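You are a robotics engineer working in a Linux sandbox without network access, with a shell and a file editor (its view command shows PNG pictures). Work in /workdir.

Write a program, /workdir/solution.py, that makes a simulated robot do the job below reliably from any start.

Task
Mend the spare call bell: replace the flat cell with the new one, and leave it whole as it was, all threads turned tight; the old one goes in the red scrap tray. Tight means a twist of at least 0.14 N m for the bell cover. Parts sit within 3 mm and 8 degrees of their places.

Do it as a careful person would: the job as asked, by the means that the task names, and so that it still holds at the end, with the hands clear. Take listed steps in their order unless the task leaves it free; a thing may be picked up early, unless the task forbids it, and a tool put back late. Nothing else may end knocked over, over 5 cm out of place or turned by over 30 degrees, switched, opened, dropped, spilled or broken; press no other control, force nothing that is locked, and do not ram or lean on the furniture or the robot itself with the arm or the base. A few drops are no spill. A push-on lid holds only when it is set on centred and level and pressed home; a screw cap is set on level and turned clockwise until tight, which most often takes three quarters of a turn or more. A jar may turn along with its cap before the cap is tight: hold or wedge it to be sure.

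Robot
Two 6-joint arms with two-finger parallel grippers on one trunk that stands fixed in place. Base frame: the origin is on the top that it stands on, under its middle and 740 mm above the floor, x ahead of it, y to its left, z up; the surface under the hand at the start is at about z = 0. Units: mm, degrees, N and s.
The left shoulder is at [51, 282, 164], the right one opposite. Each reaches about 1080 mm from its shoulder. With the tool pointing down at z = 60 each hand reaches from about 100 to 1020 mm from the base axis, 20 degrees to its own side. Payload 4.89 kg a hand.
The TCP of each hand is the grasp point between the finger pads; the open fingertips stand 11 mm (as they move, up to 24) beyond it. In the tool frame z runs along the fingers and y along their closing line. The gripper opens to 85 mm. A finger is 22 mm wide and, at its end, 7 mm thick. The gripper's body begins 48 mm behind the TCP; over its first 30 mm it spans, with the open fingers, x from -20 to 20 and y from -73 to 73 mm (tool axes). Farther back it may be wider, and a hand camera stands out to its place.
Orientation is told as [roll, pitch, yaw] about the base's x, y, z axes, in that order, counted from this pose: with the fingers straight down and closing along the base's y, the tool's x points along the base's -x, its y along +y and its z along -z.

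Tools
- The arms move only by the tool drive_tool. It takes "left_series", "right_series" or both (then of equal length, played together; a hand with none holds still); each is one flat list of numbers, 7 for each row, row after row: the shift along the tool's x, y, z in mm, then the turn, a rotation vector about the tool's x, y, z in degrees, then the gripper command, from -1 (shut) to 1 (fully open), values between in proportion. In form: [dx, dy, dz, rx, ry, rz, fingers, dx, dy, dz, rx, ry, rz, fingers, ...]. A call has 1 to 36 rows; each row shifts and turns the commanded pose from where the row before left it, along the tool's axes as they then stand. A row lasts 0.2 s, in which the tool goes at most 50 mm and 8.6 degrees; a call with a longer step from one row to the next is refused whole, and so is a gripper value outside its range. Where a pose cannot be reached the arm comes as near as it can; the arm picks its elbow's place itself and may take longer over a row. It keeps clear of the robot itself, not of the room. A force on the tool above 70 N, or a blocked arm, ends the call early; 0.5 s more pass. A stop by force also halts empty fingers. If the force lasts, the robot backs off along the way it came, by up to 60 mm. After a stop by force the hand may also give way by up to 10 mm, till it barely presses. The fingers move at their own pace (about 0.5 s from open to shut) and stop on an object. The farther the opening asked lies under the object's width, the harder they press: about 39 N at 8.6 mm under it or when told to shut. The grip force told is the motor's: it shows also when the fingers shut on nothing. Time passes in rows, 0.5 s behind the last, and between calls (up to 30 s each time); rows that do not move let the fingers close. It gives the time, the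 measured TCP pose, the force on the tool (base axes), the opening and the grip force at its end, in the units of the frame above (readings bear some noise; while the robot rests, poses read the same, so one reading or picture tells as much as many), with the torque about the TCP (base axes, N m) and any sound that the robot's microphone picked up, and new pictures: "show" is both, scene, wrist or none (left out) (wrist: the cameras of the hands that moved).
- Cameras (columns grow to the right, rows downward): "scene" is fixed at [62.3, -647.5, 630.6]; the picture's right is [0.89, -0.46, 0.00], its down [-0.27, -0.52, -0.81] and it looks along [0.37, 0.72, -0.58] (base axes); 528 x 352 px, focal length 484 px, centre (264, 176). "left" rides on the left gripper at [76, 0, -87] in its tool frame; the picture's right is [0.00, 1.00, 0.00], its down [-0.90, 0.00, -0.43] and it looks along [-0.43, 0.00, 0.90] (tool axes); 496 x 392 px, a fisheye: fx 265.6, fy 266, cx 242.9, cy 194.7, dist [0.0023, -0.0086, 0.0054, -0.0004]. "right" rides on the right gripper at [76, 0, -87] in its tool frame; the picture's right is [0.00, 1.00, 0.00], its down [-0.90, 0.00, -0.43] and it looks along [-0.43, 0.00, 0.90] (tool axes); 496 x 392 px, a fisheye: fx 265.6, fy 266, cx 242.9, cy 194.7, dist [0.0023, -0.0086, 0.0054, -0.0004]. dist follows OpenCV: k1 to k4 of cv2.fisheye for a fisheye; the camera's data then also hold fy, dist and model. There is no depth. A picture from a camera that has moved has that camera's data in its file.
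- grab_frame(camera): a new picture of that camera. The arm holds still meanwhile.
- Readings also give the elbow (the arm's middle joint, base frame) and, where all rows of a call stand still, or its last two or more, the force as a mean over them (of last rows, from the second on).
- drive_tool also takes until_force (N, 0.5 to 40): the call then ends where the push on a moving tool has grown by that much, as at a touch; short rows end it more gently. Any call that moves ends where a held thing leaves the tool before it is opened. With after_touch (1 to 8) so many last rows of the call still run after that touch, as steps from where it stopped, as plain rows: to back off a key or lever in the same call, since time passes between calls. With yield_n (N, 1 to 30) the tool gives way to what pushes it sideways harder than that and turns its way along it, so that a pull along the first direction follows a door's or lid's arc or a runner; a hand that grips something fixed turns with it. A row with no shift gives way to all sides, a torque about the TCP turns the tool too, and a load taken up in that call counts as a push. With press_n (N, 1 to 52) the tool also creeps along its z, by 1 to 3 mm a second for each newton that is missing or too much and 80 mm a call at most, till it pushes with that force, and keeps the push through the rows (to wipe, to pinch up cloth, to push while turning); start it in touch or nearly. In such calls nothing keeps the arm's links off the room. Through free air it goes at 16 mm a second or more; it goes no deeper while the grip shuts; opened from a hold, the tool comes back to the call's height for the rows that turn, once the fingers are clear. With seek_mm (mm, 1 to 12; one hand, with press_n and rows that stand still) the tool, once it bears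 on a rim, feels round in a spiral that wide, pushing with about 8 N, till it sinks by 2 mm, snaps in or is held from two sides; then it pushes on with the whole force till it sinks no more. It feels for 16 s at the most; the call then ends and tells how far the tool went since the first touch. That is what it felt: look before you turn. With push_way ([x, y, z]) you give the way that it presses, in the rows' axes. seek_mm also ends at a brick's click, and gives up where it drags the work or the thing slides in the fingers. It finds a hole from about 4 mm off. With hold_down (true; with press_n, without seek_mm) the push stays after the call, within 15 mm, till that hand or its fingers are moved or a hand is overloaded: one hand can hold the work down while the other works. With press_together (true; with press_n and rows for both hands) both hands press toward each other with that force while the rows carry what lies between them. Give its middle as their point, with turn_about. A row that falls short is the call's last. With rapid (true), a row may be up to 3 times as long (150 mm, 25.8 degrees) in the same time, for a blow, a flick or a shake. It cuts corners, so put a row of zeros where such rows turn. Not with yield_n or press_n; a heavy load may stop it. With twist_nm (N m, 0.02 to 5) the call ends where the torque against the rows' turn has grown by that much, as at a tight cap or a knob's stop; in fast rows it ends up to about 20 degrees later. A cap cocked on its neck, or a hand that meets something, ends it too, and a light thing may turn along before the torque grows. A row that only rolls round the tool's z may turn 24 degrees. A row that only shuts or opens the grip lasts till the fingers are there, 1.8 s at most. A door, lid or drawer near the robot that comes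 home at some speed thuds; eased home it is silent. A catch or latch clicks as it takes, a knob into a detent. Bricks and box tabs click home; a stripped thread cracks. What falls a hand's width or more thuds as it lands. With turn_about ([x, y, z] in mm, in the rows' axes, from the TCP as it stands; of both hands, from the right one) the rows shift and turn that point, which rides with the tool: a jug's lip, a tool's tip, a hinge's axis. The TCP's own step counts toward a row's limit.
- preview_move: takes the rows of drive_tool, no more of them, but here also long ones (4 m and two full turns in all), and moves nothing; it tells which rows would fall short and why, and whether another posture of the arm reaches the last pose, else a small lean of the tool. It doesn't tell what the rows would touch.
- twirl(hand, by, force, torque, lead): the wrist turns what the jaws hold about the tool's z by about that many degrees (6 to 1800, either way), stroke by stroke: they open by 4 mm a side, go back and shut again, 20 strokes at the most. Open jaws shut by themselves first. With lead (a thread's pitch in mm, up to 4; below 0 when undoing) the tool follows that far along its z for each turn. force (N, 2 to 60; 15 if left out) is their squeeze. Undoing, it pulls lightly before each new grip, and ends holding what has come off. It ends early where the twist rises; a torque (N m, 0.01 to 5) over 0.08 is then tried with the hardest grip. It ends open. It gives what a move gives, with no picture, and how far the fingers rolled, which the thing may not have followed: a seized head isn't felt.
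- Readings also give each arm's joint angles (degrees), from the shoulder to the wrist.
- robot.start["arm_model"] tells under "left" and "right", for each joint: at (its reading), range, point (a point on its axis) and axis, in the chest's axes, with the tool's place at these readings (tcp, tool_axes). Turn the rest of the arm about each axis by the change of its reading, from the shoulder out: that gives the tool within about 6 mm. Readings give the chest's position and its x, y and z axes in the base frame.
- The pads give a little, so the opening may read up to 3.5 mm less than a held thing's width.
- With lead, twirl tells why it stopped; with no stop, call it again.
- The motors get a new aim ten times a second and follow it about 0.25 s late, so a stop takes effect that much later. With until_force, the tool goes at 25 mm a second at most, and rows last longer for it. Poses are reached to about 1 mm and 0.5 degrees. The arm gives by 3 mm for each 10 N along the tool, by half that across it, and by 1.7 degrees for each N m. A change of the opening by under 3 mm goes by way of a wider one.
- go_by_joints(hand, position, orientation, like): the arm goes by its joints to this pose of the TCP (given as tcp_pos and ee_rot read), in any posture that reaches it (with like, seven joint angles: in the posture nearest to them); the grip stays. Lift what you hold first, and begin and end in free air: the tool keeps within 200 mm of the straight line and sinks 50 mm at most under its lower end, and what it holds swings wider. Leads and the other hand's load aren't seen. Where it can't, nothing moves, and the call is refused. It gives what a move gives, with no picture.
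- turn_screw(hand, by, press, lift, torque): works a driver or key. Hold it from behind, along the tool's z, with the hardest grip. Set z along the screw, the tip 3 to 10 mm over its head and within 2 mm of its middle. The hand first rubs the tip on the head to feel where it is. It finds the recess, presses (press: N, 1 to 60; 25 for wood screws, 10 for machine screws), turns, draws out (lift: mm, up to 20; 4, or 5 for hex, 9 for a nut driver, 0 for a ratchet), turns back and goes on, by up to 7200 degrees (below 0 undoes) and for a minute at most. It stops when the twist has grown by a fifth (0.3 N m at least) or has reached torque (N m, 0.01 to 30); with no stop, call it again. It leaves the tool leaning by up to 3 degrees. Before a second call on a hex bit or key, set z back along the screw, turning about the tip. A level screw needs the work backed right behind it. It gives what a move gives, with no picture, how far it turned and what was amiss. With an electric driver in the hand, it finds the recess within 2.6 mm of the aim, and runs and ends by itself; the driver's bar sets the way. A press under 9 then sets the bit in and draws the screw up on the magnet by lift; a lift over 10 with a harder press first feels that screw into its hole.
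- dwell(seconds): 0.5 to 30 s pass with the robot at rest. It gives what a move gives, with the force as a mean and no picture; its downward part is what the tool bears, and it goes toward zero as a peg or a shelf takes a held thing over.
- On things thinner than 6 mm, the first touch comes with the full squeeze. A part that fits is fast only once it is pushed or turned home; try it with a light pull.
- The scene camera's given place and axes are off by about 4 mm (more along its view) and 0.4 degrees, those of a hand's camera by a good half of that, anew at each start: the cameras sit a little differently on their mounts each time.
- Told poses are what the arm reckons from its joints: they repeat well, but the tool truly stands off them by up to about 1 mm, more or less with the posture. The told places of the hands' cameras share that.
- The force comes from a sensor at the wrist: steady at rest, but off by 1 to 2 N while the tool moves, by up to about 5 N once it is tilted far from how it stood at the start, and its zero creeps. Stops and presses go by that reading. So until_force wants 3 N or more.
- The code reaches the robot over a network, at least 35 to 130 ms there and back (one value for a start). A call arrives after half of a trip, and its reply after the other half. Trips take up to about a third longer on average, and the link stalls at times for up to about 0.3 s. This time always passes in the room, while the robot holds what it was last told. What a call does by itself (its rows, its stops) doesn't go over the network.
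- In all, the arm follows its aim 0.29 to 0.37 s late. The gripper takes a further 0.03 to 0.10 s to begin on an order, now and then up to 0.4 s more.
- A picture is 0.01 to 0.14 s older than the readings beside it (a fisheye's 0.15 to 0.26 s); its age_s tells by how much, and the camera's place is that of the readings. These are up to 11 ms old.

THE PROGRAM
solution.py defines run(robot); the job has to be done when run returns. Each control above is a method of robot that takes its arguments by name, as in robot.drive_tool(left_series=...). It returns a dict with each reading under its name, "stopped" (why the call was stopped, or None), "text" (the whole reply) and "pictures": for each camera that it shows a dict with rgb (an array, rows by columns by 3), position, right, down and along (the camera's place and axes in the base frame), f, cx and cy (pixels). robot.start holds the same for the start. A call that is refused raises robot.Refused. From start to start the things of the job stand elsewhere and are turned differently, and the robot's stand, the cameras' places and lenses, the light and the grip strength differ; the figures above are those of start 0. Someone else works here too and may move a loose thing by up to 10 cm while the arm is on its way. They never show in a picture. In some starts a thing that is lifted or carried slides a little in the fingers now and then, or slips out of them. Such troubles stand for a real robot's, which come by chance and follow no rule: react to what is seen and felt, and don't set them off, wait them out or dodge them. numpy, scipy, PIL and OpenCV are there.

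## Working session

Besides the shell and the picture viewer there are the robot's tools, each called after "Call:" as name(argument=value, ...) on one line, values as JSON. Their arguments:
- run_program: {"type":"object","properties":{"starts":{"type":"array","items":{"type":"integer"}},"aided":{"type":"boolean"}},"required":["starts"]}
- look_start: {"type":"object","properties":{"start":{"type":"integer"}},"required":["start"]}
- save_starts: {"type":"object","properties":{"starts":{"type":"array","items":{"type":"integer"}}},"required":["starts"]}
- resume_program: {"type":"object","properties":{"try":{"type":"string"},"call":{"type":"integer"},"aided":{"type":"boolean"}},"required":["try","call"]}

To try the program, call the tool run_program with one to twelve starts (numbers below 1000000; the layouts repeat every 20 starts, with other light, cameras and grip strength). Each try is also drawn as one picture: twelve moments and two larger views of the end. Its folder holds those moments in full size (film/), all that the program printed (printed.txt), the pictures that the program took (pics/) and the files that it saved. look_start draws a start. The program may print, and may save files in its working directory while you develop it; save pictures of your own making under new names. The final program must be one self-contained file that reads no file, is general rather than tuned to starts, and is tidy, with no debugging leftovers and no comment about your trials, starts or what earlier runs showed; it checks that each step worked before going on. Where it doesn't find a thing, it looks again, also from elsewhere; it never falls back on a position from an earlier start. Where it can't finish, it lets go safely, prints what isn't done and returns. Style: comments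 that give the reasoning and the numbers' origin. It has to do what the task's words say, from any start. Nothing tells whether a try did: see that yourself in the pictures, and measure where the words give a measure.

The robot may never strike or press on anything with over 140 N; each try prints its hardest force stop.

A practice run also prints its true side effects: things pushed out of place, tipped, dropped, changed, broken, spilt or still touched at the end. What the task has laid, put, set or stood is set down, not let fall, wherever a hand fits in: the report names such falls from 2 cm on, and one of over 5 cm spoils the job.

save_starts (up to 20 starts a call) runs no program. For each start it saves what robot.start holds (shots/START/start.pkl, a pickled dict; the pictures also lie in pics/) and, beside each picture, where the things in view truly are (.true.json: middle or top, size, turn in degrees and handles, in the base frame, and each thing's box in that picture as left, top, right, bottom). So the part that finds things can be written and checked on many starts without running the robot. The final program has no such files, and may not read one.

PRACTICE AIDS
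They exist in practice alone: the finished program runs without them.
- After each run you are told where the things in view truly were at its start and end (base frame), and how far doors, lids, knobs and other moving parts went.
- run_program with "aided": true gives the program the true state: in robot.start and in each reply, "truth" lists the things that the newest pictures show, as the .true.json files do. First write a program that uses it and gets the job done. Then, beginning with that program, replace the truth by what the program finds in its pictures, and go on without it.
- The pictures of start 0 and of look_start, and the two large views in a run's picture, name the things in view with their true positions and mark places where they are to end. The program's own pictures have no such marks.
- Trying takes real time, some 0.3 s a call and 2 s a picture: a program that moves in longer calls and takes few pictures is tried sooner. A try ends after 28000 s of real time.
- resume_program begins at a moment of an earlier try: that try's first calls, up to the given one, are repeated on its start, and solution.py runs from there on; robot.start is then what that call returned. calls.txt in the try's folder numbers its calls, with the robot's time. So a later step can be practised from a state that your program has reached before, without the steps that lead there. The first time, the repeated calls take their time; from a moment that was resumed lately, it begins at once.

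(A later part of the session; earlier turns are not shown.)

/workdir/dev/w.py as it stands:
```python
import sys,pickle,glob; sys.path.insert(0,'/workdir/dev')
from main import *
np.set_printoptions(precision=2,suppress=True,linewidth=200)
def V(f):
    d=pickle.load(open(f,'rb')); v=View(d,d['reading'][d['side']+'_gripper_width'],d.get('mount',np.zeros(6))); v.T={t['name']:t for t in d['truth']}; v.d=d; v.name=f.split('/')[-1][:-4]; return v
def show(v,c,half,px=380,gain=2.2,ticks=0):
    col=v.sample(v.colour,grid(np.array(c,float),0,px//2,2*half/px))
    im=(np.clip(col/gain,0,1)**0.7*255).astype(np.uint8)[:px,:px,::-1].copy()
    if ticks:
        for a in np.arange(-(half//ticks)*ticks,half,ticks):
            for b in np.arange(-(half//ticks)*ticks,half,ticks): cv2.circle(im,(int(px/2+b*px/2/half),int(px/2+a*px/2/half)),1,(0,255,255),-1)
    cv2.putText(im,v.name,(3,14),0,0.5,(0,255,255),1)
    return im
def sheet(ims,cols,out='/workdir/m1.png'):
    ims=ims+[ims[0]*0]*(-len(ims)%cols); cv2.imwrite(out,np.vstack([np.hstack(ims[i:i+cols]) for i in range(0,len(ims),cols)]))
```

```bash
cd /workdir; grep -h "  twirl" runs/038_start97/log.txt; echo 118; sed -n '/MISHAP the fingers missed the new/,$p' runs/038_start118/log.txt | grep -E "^  " | grep -vE "no (left|right)|see foot|twirl" | sed -E 's/\(([0-9]\.[0-9]{2})[0-9]*, array.*/\1/' | cut -c1-90 | awk '$0!=p; {p=$0}' | head -150
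```

```text
  twirl {'stopped': 'the twist at the wrist rose to the torque asked for', 'clock': 707.6, 'fingers rolled': 717.0, 'strokes': 7}
118
  MISHAP the fingers missed the new cell
  see new cell 0.9 [244.5, 139.1, 0.0] 47.11
  chose [161.1, 85.5, 28.1] -90.0 45 crowd 0
  see new cell 0.9 [244.2, 139.1, 0.0] 47.56
  grip right new cell 4.42 [244.2, 139.1, 25.7] -42.44 0 28
  chose [161.1, 95.0, 25.7] 180.0 0 crowd 19
  touch r new cell tips [161.6, 94.6, 3.7] tcp 27.4
    T new cell [159.0, 95.0, 5.0] -90.0 66
  see new cell 0.91 [159.4, 94.3, 0.0] -90.22
  see new cell 0.87 [159.4, 94.6, 0.0] -90.22
  touch r None tips [159.9, 94.7, -0.3] tcp 24.5
    T new cell [204.0, -1.0, 45.0] -90.0 57
  touch r new cell tips [205.2, -2.7, 31.4] tcp 56.5
  touch r new cell tips [205.6, -1.9, 27.5] tcp 52.6
  == fit the new cell
    T new cell [206.0, -1.0, 30.0] -90.0 57
  see new cell 0.89 [206.5, -1.7, 19.5] -89.78
  touch r None tips [206.1, -1.5, 28.7] tcp 53.8
  == fit the new cell
    T new cell [205.0, 0.0, 25.0] -91.0 55
  see new cell 0.89 [205.6, -0.9, 19.5] -91.11
  == put the switch board back
  see switch board 0.79 [165.5, -85.6, 0.0] -88.89
  see switch board 0.79 [165.4, -85.6, 0.0] -88.89
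  grip right switch board 17.2 [165.4, -85.6, 28.5] 1.11 0.0 12
  touch r switch board tips [206.0, -1.2, 40.3] tcp 64.8
  touch r switch board tips [205.6, -1.3, 40.6] tcp 65.1
  touch r switch board tips [204.0, -1.4, 40.6] tcp 65.1
  touch r switch board tips [205.5, -0.3, 36.5] tcp 61.0
  == put the switch board back
    T switch board [205.0, 0.0, 39.0] -90.0 0
  see switch board 0.75 [205.3, -0.8, 32.0] -89.78
  == put the key back
  see key 0.81 [116.5, 57.8, 0.0] 0.0
  see key 0.81 [116.8, 58.1, 0.0] 0.0
  grip right key 4.21 [116.8, 58.1, 28.7] 0.0 0.0 29
  touch r key tips [205.7, -1.2, 47.1] tcp 70.8
  == put the key back
    T bell key [206.0, -1.0, 49.0] -79.0 0
  see key 0.84 [205.9, -2.1, 42.0] 0.0
  == screw the cover tight
  see cover 0.82 [112.0, -89.8, 0.0] 0.0
  see key 0.84 [205.9, -2.0, 42.0] 0.0
  see cover 0.81 [111.8, -89.9, 0.0] 0.0
  grip right cover 12.21 [111.8, -89.9, 23.0] 0.0 0.0 57
  touch r cover tips [204.9, -0.7, 27.4] tcp 47.2
  == screw the cover tight
    T bell key [205.0, 0.0, 52.0] -122.0 0
    T bell cover [205.0, 0.0, 36.0] -62.0 0
  see cover 0.61 [205.3, -1.0, 20.0] 0.0
  see cover 0.6 [205.3, -1.0, 20.0] 0.0
  grip right cover 23.21 [205.3, -1.0, 43.0] 0.0 0.0 57
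  chose [113.1, -85.0, 23.0] 0.0 0.0 crowd 0
    T bell key [205.0, -1.0, 53.0] 42.0 0
    T bell cover [205.0, -1.0, 54.0] 28.0 0
  touch r cover tips [112.8, -85.1, 2.9] tcp 22.8
    T switch board [205.0, 0.0, 43.0] -96.0 0
    T bell cover [113.0, -85.0, 14.0] -62.0 0
  see cover 0.82 [112.5, -85.9, 0.0] 0.0
  see key 0.79 [205.7, -2.1, 42.0] 0.0
  see cover 0.81 [112.6, -85.5, 0.0] 0.0
  grip right cover 12.21 [112.6, -85.5, 23.0] 0.0 0.0 57
  touch r cover tips [205.3, -1.7, 35.9] tcp 56.0
  touch r cover tips [206.4, -2.3, 36.7] tcp 56.8
  touch r cover tips [204.0, -1.7, 35.1] tcp 55.2
  touch r cover tips [205.5, -1.4, 35.8] tcp 55.9
  touch r cover tips [205.5, -2.4, 35.9] tcp 56.0
  MISHAP the cover does not go down on its seat
  touch r cover tips [111.9, -85.7, 3.9] tcp 24.0
  == screw the cover tight
    T switch board [204.0, -1.0, 41.0] -93.0 9
    T bell key [202.0, -2.0, 51.0] 45.0 9
  see cover 0.81 [112.3, -86.6, 0.0] 0.0
  see key 0.82 [201.4, -2.8, 42.0] 0.0
  see key 0.8 [201.5, -2.6, 42.0] 0.0
  see key 0.8 [201.4, -2.5, 42.0] 0.0
  grip right key 8.21 [201.4, -2.5, 70.7] 0.0 0.0 29
  chose [117.1, 59.0, 28.7] 0.0 0.0 crowd 0
  touch r key tips [116.9, 58.0, 5.8] tcp 29.5
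    T bell key [116.0, 58.0, 7.0] 45.0 0
  see key 0.81 [116.0, 57.5, 0.0] 0.0
  see key 0.81 [116.2, 57.5, 0.0] 0.0
  grip right key 5.21 [116.2, 57.5, 28.7] 0.0 0.0 29
  touch r key tips [205.8, -1.2, 53.6] tcp 77.3
  touch r key tips [207.3, -1.5, 53.6] tcp 77.3
  touch r key tips [205.1, -1.8, 53.3] tcp 77.0
  touch r key tips [205.9, -1.1, 53.4] tcp 77.1
  touch r key tips [206.4, -2.4, 53.6] tcp 77.3
  MISHAP the key does not go down on its seat
  touch r key tips [115.7, 57.6, 4.9] tcp 28.6
  see key 0.81 [115.6, 56.7, 0.0] 0.0
  see key 0.81 [115.4, 56.6, 0.0] 0.0
  grip right key 5.21 [115.4, 56.6, 28.7] 0.0 0.0 29
  touch r key tips [205.9, -1.5, 53.5] tcp 77.2
  touch r key tips [206.8, -2.0, 53.5] tcp 77.2
  touch r key tips [205.4, -1.4, 53.3] tcp 77.0
  touch r key tips [206.2, -0.8, 53.5] tcp 77.2
  touch r key tips [206.0, -3.3, 53.4] tcp 77.1
  MISHAP the key does not go down on its seat
  touch r key tips [115.6, 56.8, 5.1] tcp 28.8
  see key 0.81 [116.2, 55.9, 0.0] 0.0
  grip right key 5.21 [116.2, 55.9, 28.7] 0.0 0.0 29
  touch r key tips [205.5, -2.1, 52.8] tcp 76.5
  touch r key tips [206.8, -2.3, 52.8] tcp 76.5
  touch r key tips [204.5, -2.7, 52.3] tcp 76.0
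  touch r key tips [205.9, -0.8, 52.7] tcp 76.4
  touch r key tips [205.7, -3.1, 52.9] tcp 76.6
  MISHAP the key does not go down on its seat
  touch r key tips [116.1, 55.5, 4.6] tcp 28.3
  see key 0.81 [116.3, 54.5, 0.0] 0.0
  see key 0.81 [116.3, 54.6, 0.0] 0.0
  grip right key 6.21 [116.3, 54.6, 28.7] 0.0 0.0 29
  touch r key tips [204.7, -1.9, 53.2] tcp 76.9
  touch r key tips [207.0, -1.2, 53.6] tcp 77.3
  touch r key tips [204.4, -2.0, 49.6] tcp 73.3
  touch r key tips [205.3, -0.8, 49.2] tcp 72.9
  touch r key tips [205.5, -2.2, 47.1] tcp 70.8
    T switch board [206.0, -1.0, 39.0] -90.0 0
    T bell key [206.0, -2.0, 49.0] 45.0 0
  see key 0.83 [206.0, -3.1, 42.0] 0.0
  see cover 0.82 [112.1, -86.5, 0.0] 0.0
  grip right cover 12.21 [112.1, -86.5, 23.0] 0.0 0.0 57
  touch r cover tips [205.4, -1.1, 27.7] tcp 47.8
  == screw the cover tight
    T bell key [205.0, 0.0, 49.0] 45.0 0
    T bell cover [205.0, 0.0, 34.0] -55.0 0
  see cover 0.72 [204.7, -0.8, 20.0] 0.0
  see key 0.85 [204.6, -0.7, 42.0] 0.0
```

```bash
cd /workdir; grep -n "twirl" runs/038_start118/log.txt | cut -c1-260; n=$(grep -n "twirl" runs/038_start118/log.txt | head -1 | cut -d: -f1); sed -n "$((n-14)),$((n+6))p" runs/038_start118/log.txt | cut -c1-130; grep "bell right" runs/038_start118/log.txt; ls runs/038_start118/*.pkl | sed 's/.*\///' | awk -F_ '$1>370 && $1<560' | tr '\n' ' '
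```

```text
433:442 685.7 twirl r [205.7, 0.2, 46.0] [0.3, 0.3, 28.5] F [0.2, -0.2, -0.1] w 70.7 0.1 ['fingers rolled: 304.0', 'strokes: 5', 'stopped: the twist at the wrist rose to the torque asked for']
434:  twirl {'stopped': 'the twist at the wrist rose to the torque asked for', 'clock': 685.7, 'fingers rolled': 304.0, 'strokes': 5}
809:812 1211.3 twirl r [204.8, -0.1, 45.3] [-0.3, 0.7, 44.4] F [1.1, 0.1, -0.8] w 70.0 0.1 ['fingers rolled: 721.0', 'strokes: 7', 'stopped: the twist at the wrist rose to the torque asked for']
810:  twirl {'stopped': 'the twist at the wrist rose to the torque asked for', 'clock': 1211.3, 'fingers rolled': 721.0, 'strokes': 7}
  see foot 0.87 [205.4, -1.6, 0.0] 269.56
429 631.9 drive r [162.1, -89.6, 97.9] [0.0, 0.0, -0.1] F [0.3, -0.1, -0.3] w 44.8 0.1 []
430 632.9 drive r [162.1, -89.6, 97.9] [0.0, 0.0, -0.1] F [0.5, 0.0, -0.7] w 44.8 0.0 []
  see cover 0.81 [111.8, -89.9, 0.0] 0.0
  grip right cover 12.21 [111.8, -89.9, 23.0] 0.0 0.0 57
432 634.3 drive r [162.1, -89.6, 97.9] [0.0, 0.0, 0.5] F [0.8, -0.1, -0.5] w 74.9 0.1 []
434 636.0 drive r [111.8, -91.0, 48.5] [-0.1, 0.0, 0.4] F [1.0, -0.4, 0.3] w 74.9 0.1 []
435 638.1 drive r [111.7, -90.4, 23.0] [0.0, 0.0, 0.5] F [0.7, 0.2, -0.2] w 74.9 0.1 []
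436 639.1 drive r [111.7, -90.4, 23.1] [0.0, 0.0, 0.5] F [0.1, -0.1, -0.3] w 74.9 0.1 []
437 640.8 drive r [111.7, -90.4, 23.0] [0.0, 0.0, 0.5] F [0.7, 0.0, 0.1] w 56.9 18.8 []
439 644.7 drive r [205.2, -1.4, 82.7] [0.0, 0.0, 0.4] F [0.7, -0.7, -0.2] w 56.9 19.0 []
440 645.7 drive r [205.0, -1.6, 82.6] [0.0, 0.0, 0.4] F [1.1, 0.0, -0.4] w 56.9 18.6 []
441 651.6 drive r [204.9, -0.7, 47.2] [0.0, 0.0, 0.5] F [0.9, 0.3, 0.0] w 56.9 18.3 ["stopped in row 26 (right hand): the force on
  touch r cover tips [204.9, -0.7, 27.4] tcp 47.2
442 685.7 twirl r [205.7, 0.2, 46.0] [0.3, 0.3, 28.5] F [0.2, -0.2, -0.1] w 70.7 0.1 ['fingers rolled: 304.0', 'strokes: 5', 'stop
  twirl {'stopped': 'the twist at the wrist rose to the torque asked for', 'clock': 685.7, 'fingers rolled': 304.0, 'strokes': 5}
443 686.7 drive r [205.7, 0.2, 46.0] [0.3, 0.3, 28.5] F [0.1, -0.5, -0.2] w 75.6 0.1 []
444 687.8 drive r [205.2, -0.5, 85.9] [0.3, 0.3, 28.5] F [1.4, -0.3, -0.3] w 75.6 0.1 []
  == screw the cover tight
447 690.5 drive r [255.1, -0.4, 118.1] [-0.2, 0.0, 0.0] F [0.6, -0.2, -0.3] w 75.6 0.0 []
448 691.4 drive r [255.0, -0.4, 118.1] [-0.2, 0.0, 0.0] F [0.6, -0.1, -0.2] w 75.6 0.0 []
  bell right [205.1, -1.0, 0.0] 270.0 [1.1, -0.6, 5.1, 0.0, -0.1, -0.1] [47.6, -143.7, 0.0] [186.2, 201.1, 0.0]
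381_switch.pkl 385_key.pkl 389_key.pkl 393_key.pkl 414_key.pkl 418_cover.pkl 422_key.pkl 426_cover.pkl 430_cover.pkl 448_cover.pkl 451_overview.pkl 455_cover.pkl 500_unscrew.pkl 509_cover.pkl 513_key.pkl 517_cover.pkl 521_cover.pkl 558_cover.pkl 
```

```bash
cd /workdir; cat > /tmp/t.py <<'EOF'
import sys; sys.path.insert(0,'/workdir/dev')
from w import *
ims=[]
for f in ['381_switch','422_key','448_cover','500_unscrew','513_key','517_cover']:
    v=V(f'runs/038_start118/{f}.pkl'); ims.append(show(v,[205,-1,48],40,330,1.6,0)); print(f,{k:(t['centre'],t['yaw'],t['tilt']) for k,t in v.T.items() if k in('bell key','bell cover','switch board','bell foot')})
sheet(ims,3)
EOF
python /tmp/t.py
```

```text
381_switch {'switch board': ([205.0, 0.0, 39.0], -90.0, 0), 'bell key': ([117.0, 59.0, 7.0], -79.0, 0), 'bell cover': ([112.0, -89.0, 14.0], -89.0, 0), 'bell foot': ([205.0, 0.0, 24.0], -90.0, 0)}
422_key {'switch board': ([206.0, 0.0, 39.0], -90.0, 0), 'bell key': ([206.0, -1.0, 49.0], -79.0, 0), 'bell cover': ([112.0, -89.0, 14.0], -89.0, 0), 'bell foot': ([205.0, 0.0, 24.0], -90.0, 0)}
448_cover {'bell key': ([205.0, 0.0, 52.0], -122.0, 0), 'bell cover': ([205.0, 0.0, 36.0], -62.0, 0), 'bell foot': ([205.0, 0.0, 24.0], -88.0, 0)}
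500_unscrew {'bell key': ([205.0, -1.0, 53.0], 42.0, 0), 'bell cover': ([205.0, -1.0, 54.0], 28.0, 0), 'bell foot': ([205.0, 0.0, 24.0], -90.0, 0)}
513_key {'switch board': ([205.0, 0.0, 43.0], -96.0, 0), 'bell key': ([205.0, -1.0, 53.0], 42.0, 0), 'bell cover': ([113.0, -85.0, 14.0], -62.0, 0), 'bell foot': ([205.0, 0.0, 24.0], -90.0, 0)}
517_cover {'switch board': ([205.0, 0.0, 43.0], -96.0, 0), 'bell key': ([205.0, -1.0, 53.0], 42.0, 0), 'bell cover': ([113.0, -85.0, 14.0], -62.0, 0), 'bell foot': ([205.0, 0.0, 24.0], -90.0, 0)}
```

View /workdir/m1.png

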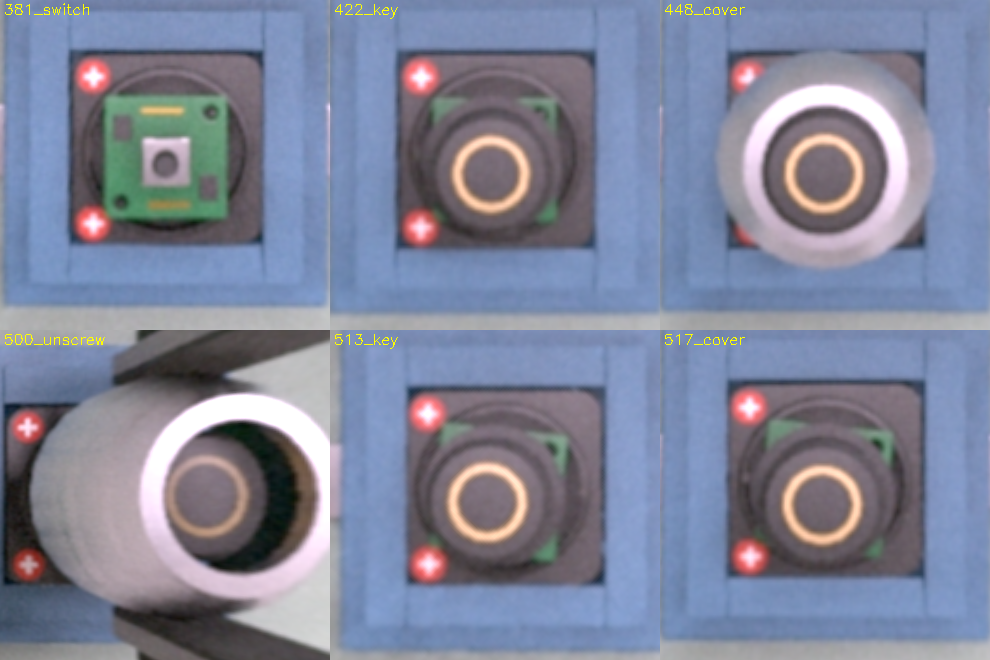

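```bash
cd /workdir; wc -l dev/main.py; sed -n 1,420p dev/main.py
```

```text
1175 dev/main.py
"""Replace the cell of the call bell.

The bell stands loosely in a blue nest. From the bottom up it is a black foot with the cell in
a clip, a switch board on two pins, a key, and a cover that screws onto the foot. The program
lays the new cell ready, takes the three upper parts off, pulls the old cell and lays it in
the red tray, clips the new one in, and builds the bell up again.

Each step looks at how things stand, acts if they are not yet as they should be, and looks
again. So the same code checks the work and mends a slip or follows a thing that was moved.

Units are mm, degrees and N, in the base frame. The sizes and colours of the things were
measured in hand-camera pictures, their heights by touch; the robot's figures are from its
description.
"""
import re
from functools import lru_cache
from itertools import product
from typing import NamedTuple

import cv2
import numpy as np
from scipy.optimize import least_squares
from scipy.spatial.transform import Rotation

UP = np.array([0.0, 0.0, 1.0])


class Mishap(Exception):
    """An action did not work out; the step may look again and have another go."""


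class Failure(Exception):
    """A step has used up its goes."""


# ------------------------------------------------------------------------------ geometry

def heading(yaw):
    return np.array([np.cos(np.radians(yaw)), np.sin(np.radians(yaw)), 0.0])


def wrap(angle, middle=0.0, period=360.0):
    """The angle plus that number of periods which brings it nearest to middle."""
    return (angle - middle + period / 2) % period - period / 2 + middle


def at(point, z):
    return np.array([point[0], point[1], z], float)


def apart(a, b):
    """Distance seen from above."""
    return np.linalg.norm((np.asarray(a) - b)[..., :2], axis=-1)


def grid(centre, yaw, count, step):
    """A level square of points, count steps to each side of centre."""
    offsets = np.arange(-count, count + 1) * step
    return (centre + offsets[:, None, None] * heading(yaw)
            + offsets[None, :, None] * heading(yaw + 90))


def attitude(yaw, lean, roll=0.0):
    """The tool's axes as columns. With a lean above 0 the tips swing to the camera's side."""
    turn = Rotation.from_euler('xyz', [roll, lean, yaw], degrees=True)
    return turn.as_matrix() @ np.diag([-1.0, 1.0, -1.0])


def tip_depth(opening):
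    """How far the fingertips stand beyond the TCP; they move on an arc, from 24 to 11 mm."""
    return np.interp(opening, [0, 20, 45, 57, 65, 85], [24.5, 24.5, 22.1, 19.8, 17.8, 11.1])


class Pose(NamedTuple):
    point: np.ndarray
    yaw: float = 0.0
    lean: float = 0.0

    @property
    def axes(self):
        return attitude(self.yaw, self.lean)

    def shifted(self, shift):
        return self._replace(point=self.point + shift)

    def raised(self, height):
        return self.shifted(height * UP)


def tip_offset(yaw, lean, opening=10):
    """From the TCP to the fingers' lowest point: leaning, a corner of the 22 mm wide tips."""
    side = np.sign(lean) if abs(lean) > 5 else 0
    return attitude(yaw, lean) @ [-11.0 * side, 0.0, tip_depth(opening)]


def tips_at(point, yaw, lean, opening=10):
    return Pose(point - tip_offset(yaw, lean, opening), yaw, lean)


def gripper_outline(pose, opening):
    """Points just outside the fingertips, links, body and camera, to test for room."""
    tip, half = tip_depth(opening), opening / 2
    corners = [(13, half + 1, tip), (0, half + 5, tip), (13, half + 9, tip), (15, half + 16, 0),
               (18, 62, -28), (25, 78, -48), (25, 78, -78), (45, 45, -125)]
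    points = [(i * x, j * y, z) for x, y, z in corners for i in (-1, 1) for j in (-1, 1)]
    points += product((70, 105), (-28, 28), (-65, -105))
    return pose.point + np.array(points, float) @ pose.axes.T


# ------------------------------------------------------------------------------ seeing

# Colours are given as shares of the table's, which takes out brightness and colour cast.
GREY, BLACK, STEEL = (1, 1, 1), (0.35, 0.3, 0.35), (1.15, 1, 1.15)
RED, BLUE, GREEN, YELLOW = (1.3, 0.4, 0.4), (0.6, 0.65, 1.2), (0.3, 0.65, 0.45), (1.4, 1, 0.7)
TRAY_RED = (0.95, 0.35, 0.35)


def box(length, width, colour, x=0, y=0):
    return x, y, length / 2, width / 2, colour


def disc(radius, colour, x=0, y=0):
    return x, y, radius, None, colour


class Pattern(NamedTuple):
    """A thing's look from above: shapes painted in order; the colour None means 'anything'."""
    height: float      # of the painted plane over the thing's underside
    symmetry: float    # the turn after which it looks the same, 0 if round
    detail: float      # search step, fine enough for its smallest telling mark
    light: float       # weight of brightness beside hue; 0 makes it blind to shadows
    sure: float        # score that a true match in a close look exceeds
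    shapes: tuple
    walls: float = 0   # how far walls of the same colour go down from that plane

    def features(self, colour):
        red, green, blue = np.moveaxis(colour, -1, 0)
        brightness = self.light * (red + green + blue) / 3
        return np.dstack([brightness, red - green, blue - green]).astype(np.float32)

    @lru_cache(None)
    def drawn(self, step):
        """The weighted zero-mean template, its weights and its variance."""
        size = max(max(abs(x), abs(y)) + max(a, b or 0) for x, y, a, b, _ in self.shapes)
        u, v, _ = np.moveaxis(grid(np.zeros(3), 0, int(size / step) + 1, step), -1, 0)
        paint = np.zeros(u.shape + (4,))
        for x, y, a, b, colour in self.shapes:
            if b is None:
                inside = a - np.hypot(u - x, v - y)
            else:
                inside = np.minimum(a - abs(u - x), b - abs(v - y))
            share = np.clip(inside / step + 0.5, 0, 1)[..., None]
            paint += share * (([*colour, 1] if colour else 0) - paint)
        weight = (paint[..., 3] / paint[..., 3].sum()).astype(np.float32)
        template = self.features(paint[..., :3] / np.maximum(paint[..., 3:], 1e-6))
        template -= np.tensordot(weight, template, 2)
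        weighted = template * weight[..., None]
        return weighted, weight, float((weighted * template).sum())


NEST = Pattern(16, 90, 3, 0, 0.5, (box(120, 120, GREY), box(96, 96, BLUE), box(56, 56, GREY)))
# The foot is told by its two red plus marks; its yaw points to them.
FOOT = Pattern(20, 360, 1.5, 0, 0.6, (
    *(disc(6.5, BLACK, x, y) for x in (-21, 21) for y in (-21, 21)),
    *(disc(5, RED, 21, y) for y in (-21, 21))))


def cell_pattern(body, around=GREY):
    """A cell's yaw points to its red plus end."""
    return Pattern(5, 360, 1.5, 0, 0.66,
                   (box(38, 20, around), box(27.5, 10, body), box(7, 10, RED, 10.25)))


CELL_IN_TRAY = cell_pattern(STEEL, TRAY_RED)


class Thing(NamedTuple):
    """Something loose that has to be found, and how it is handled."""
    name: str
    pattern: Pattern
    tall: float = 0
    seat: float = 0      # height of its underside in the bell
    grip: float = 0      # TCP over its underside, so that the tips stay 2 to 5 mm above that
    width: float = 0     # across the grip
    slack: float = 0     # how much wider the fingers open on their way to it
    room: float = 0      # radius of bare table for it and the open fingers


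COVER = Thing('cover', Pattern(28, 0, 1.5, 1, 0.56, (
    disc(21.5, (0.8, 0.8, 0.8)), disc(19.2, (1.4, 1.3, 1.4)), disc(14.3, BLACK), disc(10, None))),
    tall=28, seat=20, grip=23, width=57, slack=18, room=48)
KEY = Thing('key', Pattern(14, 0, 1, 0.5, 0.62, (
    disc(12.5, BLACK), disc(8.5, YELLOW), disc(6.7, BLACK))),
    tall=14, seat=42, grip=28.7, width=29, slack=16, room=33)
# The board is held by its switch block, which stands too high to belong to the pattern.
BOARD = Thing('switch board', Pattern(1.6, 180, 1, 0, 0.5, (
    box(40, 40, GREY), box(32, 32, GREEN), box(16, 16, None),
    *(disc(2, GREY, 12 * s, 12 * s) for s in (-1, 1)),
    *(box(5, 7, GREY, 11.5 * s, -8 * s) for s in (-1, 1)),
    *(box(11, 2, (1, 0.85, 0.45), 0, 12 * s) for s in (-1, 1)))),
    tall=15, seat=32, grip=28.5, width=12, slack=12, room=30)
NEW_CELL = Thing('new cell', cell_pattern(BLUE),
                 tall=10, seat=19.5, width=10, slack=12, room=32)
OLD_CELL = NEW_CELL._replace(name='old cell', pattern=cell_pattern(STEEL))
TRAY = Thing('tray', Pattern(30, 180, 4, 0, 0.62, (
    box(124, 104, GREY), box(100, 80, TRAY_RED)), walls=30), tall=30)


class Match(NamedTuple):
    score: float
    place: np.ndarray   # the middle of the underside
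    yaw: float


def best(matches):
    return max(matches, key=lambda match: match.score)


class View:
    """A hand camera's picture, with the means to find things in it."""

    def __init__(self, picture, opening, mount):
        self.picture = picture
        self.correct(mount)
        rgb = cv2.GaussianBlur(picture['rgb'].astype(np.float32), (0, 0), 0.6)
        # The gripper fills the picture from row 214 down, but for the gap between the
        # fingers; the corners lie outside the lens's circle.
        rows, columns = np.indices(rgb.shape[:2])
        across, down = columns - picture['cx'], rows - picture['cy']
        gap = (np.abs(across) < 0.9 * opening - 2) & (rows < 330)
        clear = ((rows < 214) | gap) & (np.hypot(across, down) < 280)
        # The table is the commonest colour near grey-green: close in on that hue.
        smooth = cv2.blur(rgb, (5, 5)) + 1
        hue, table = np.log(smooth[..., ::2] / smooth[..., 1:2]), np.array([-0.11, -0.19])
        for reach in (0.13, 0.07, 0.05):
            off = np.where(clear, np.linalg.norm(hue - table, axis=-1), np.inf)
            near = off <= max(reach, off.min())
            table = np.median(hue[near], axis=0)
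        level = np.median(smooth[near, 1])
        self.colour = (rgb / level / np.exp([table[0], 0, table[1]])).astype(np.float32)
        # Paper and steel, the nearest other hues, lie twice this far off.
        self.bare = ((off < 0.085) & (smooth[..., 1] > 0.4 * level)).astype(np.float32)

    def correct(self, mount):
        """Apply the camera's error on its mount: a shift and a turn in its own axes."""
        told = np.array([self.picture[name] for name in ('right', 'down', 'along')], float)
        self.position = np.array(self.picture['position'], float) + mount[:3] @ told
        self.axes = Rotation.from_rotvec(mount[3:], degrees=True).as_matrix() @ told

    def pixel(self, points):
        """OpenCV's fisheye model."""
        lens = self.picture
        x, y, z = np.moveaxis((points - self.position) @ self.axes.T, -1, 0)
        radius = np.hypot(x, y) + 1e-9
        angle = np.arctan2(radius, z)
        scale = angle * np.polyval([*lens['dist'][::-1], 1], angle ** 2) / radius
        return np.stack([lens['cx'] + lens['f'] * x * scale,
                         lens['cy'] + lens['fy'] * y * scale], axis=-1)

    def sample(self, image, points):
        return cv2.remap(image, self.pixel(points).astype(np.float32), None, cv2.INTER_LINEAR)

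    def shows_free(self, points):
        """A point is empty if the camera sees bare table through it."""
        return self.sample(self.bare, points) > 0.5

    def match(self, pattern, centre, yaw, reach, step, on_table=False):
        """The best normalised correlation at one yaw, on the picture laid flat."""
        def weigh(values, weights):
            return cv2.matchTemplate(np.ascontiguousarray(values), weights, cv2.TM_CCORR)

        template, weight, variance = pattern.drawn(step)
        margin = int(np.ceil(reach / step))
        plane = grid(centre + pattern.height * UP, yaw, len(weight) // 2 + margin, step)
        image = pattern.features(self.sample(self.colour, plane))
        if pattern.walls:  # Seen aslant they widen the outline, to opposite sides at rim and foot.
            below = self.sample(self.colour, plane - pattern.walls * UP)
            image = np.minimum(image, pattern.features(below))
        spread = weigh((image ** 2).sum(-1), weight)
        spread -= sum(weigh(image[..., k], weight) ** 2 for k in range(3))
        # The added twentieth keeps faint likenesses in plain areas from scoring.
        scores = weigh(image, template) / np.sqrt(variance * (abs(spread) + 0.05 * variance))
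        places = grid(centre, yaw, margin, step)
        if on_table:  # The leaflet shows the same things in print, but not amid bare table.
            scores *= cv2.blur(self.sample(self.bare, places), (round(90 / step),) * 2) > 0.35
        index = np.unravel_index(np.argmax(scores), scores.shape)
        return Match(float(scores[index]), places[index], yaw)

    def find(self, pattern, centre, reach, yaw=0.0, swing=180.0, on_table=False):
        """Search within reach of centre and within swing of yaw, from coarse to fine."""
        swing = min(swing, pattern.symmetry / 2)
        found, turn, step = Match(0.0, np.asarray(centre, float), yaw), 12.0, pattern.detail
        for _ in range(4):
            count = int(np.ceil(swing / turn))
            found = best(self.match(pattern, found.place, found.yaw + k * turn, reach, step,
                                    on_table) for k in range(-count, count + 1))
            swing, turn = min(swing, turn * 2 / 3), turn / 3
            reach, step, on_table = 1.5 * step, step / 2, False
        return found


def calibrate(views, guess):
    """The camera's error on its mount, and the bell's axis, from views of the key's ring.

    The board's holes and the cell's clip leave about 1 mm, less than the camera is off.
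    Turning the hand over one mark brings that error out, as it turns along with the hand.
    """
    top = KEY.seat + KEY.pattern.height
    marks = [(view, view.find(KEY.pattern, at(guess, KEY.seat), 12)) for view in views]
    seen = [(view, view.pixel(at(mark.place, top))) for view, mark in marks if mark.score > 0.5]
    if len(seen) < 6:
        raise Mishap('the key is not to be seen on the bell')

    def misses(unknown):
        # Each in its own spread: the told error of the mount, and 0.4 px for a mark.
        terms = [unknown[:3] / [2, 2, 4], unknown[3:6] / 0.25]
        for view, pixel in seen:
            view.correct(unknown[:6])
            terms.append((view.pixel(at(unknown[6:], top)) - pixel) / 0.4)
        return np.concatenate(terms)

    fit = least_squares(misses, np.r_[np.zeros(6), guess[:2]], loss='soft_l1', f_scale=2)
    if np.median(np.abs(fit.fun[6:])) > 2:
        raise Mishap('the views of the bell do not agree')
    for view in views:
        view.correct(fit.x[:6])
    return fit.x[:6], at(fit.x[6:], 0)


# ------------------------------------------------------------------------------ moving

HIGH = 380         # TCP height at which a hand passes over the 265 mm leaflet
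PARKED = 450       # how far out to its side a hand waits, clear of the other


class Rig:
    """The robot, its latest readings and its two hands."""

    def __init__(self, robot):
        self.robot, self.reply = robot, robot.start
        self.hands = Hand(self, 'left'), Hand(self, 'right')

    def call(self, name, **arguments):
        try:
            self.reply = getattr(self.robot, name)(**arguments)
        except self.robot.Refused as refusal:
            raise Mishap(f'{name} was refused: {refusal}')
        return self.reply


class Hand:
    """One hand, moved by absolute poses; it keeps count of the pose that it last commanded."""

    def __init__(self, rig, side):
        self.rig, self.side = rig, side
        self.sign = 1 if side == 'right' else -1
        self.mount = np.zeros(6)
        self.opening = 85.0
        self.load = None        # the thing in the fingers,
        self.load_width = 0.0   # their gap when they took it,
        self.refuge = None      # and a pose in which it can be set down safely
        self.resync()

    def read(self, name):
        return self.rig.reply[f'{self.side}_{name}']

    @property
    def point(self):
        return np.array(self.read('tcp_pos'), float)

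    @property
    def width(self):
        return self.read('gripper_width')

    @property
    def tips(self):
        return self.point + tip_offset(self.pose.yaw, self.pose.lean, self.width)

    @property
    def parked(self):
        return abs(self.pose.point[1]) > PARKED - 10

    def resync(self):
        """Take the measured pose for the commanded one, as the robot does after a stop."""
        roll, lean, yaw = self.read('ee_rot')
        joints = self.read('joint angles')
        # The first and last joints tell on which turn of its range the wrist stands.
        self.pose = Pose(self.point, wrap(yaw, (joints[0] - joints[6]) * self.sign), lean)
        self.axes = attitude(yaw, lean, roll)

    def within_range(self, yaw):
        """The wrist turns from about -100 to 185 degrees (the left one: mirrored)."""
        return wrap(yaw, 42 * self.sign)

    def rows(self, poses, step, turn):
        rows, start, point, axes = [], self.pose, self.pose.point, self.axes
        for goal in poses:
            length = np.linalg.norm(goal.point - start.point)
            swing = np.hypot(goal.yaw - start.yaw, goal.lean - start.lean)
            count = int(np.ceil(max(1, length / step, swing / turn)))
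            for k in range(1, count + 1):
                pose = Pose(*(a + (b - a) * k / count for a, b in zip(start, goal)))
                rotation = Rotation.from_matrix(axes.T @ pose.axes).as_rotvec(degrees=True)
                rows.append([*axes.T @ (pose.point - point), *rotation, self.opening / 42.5 - 1])
                point, axes = pose.point, pose.axes
            start = goal
        return np.round(rows, 4)

    def reaches(self, poses):
        series = self.rows(poses, step=2000, turn=60).ravel().tolist()
        try:
            reply = self.rig.robot.preview_move(**{f'{self.side}_series': series})
        except self.rig.robot.Refused:
            return False
        return 'every row' in reply['text']

    def move(self, *poses, step=35.0, turn=7.5, **options):
        """Go through the poses; True if until_force ended the move at a touch."""
        # A still row at each bend keeps the lagging arm from cutting the corner.
        poses = [pose for pose in poses for _ in range(2)][:-1]
```

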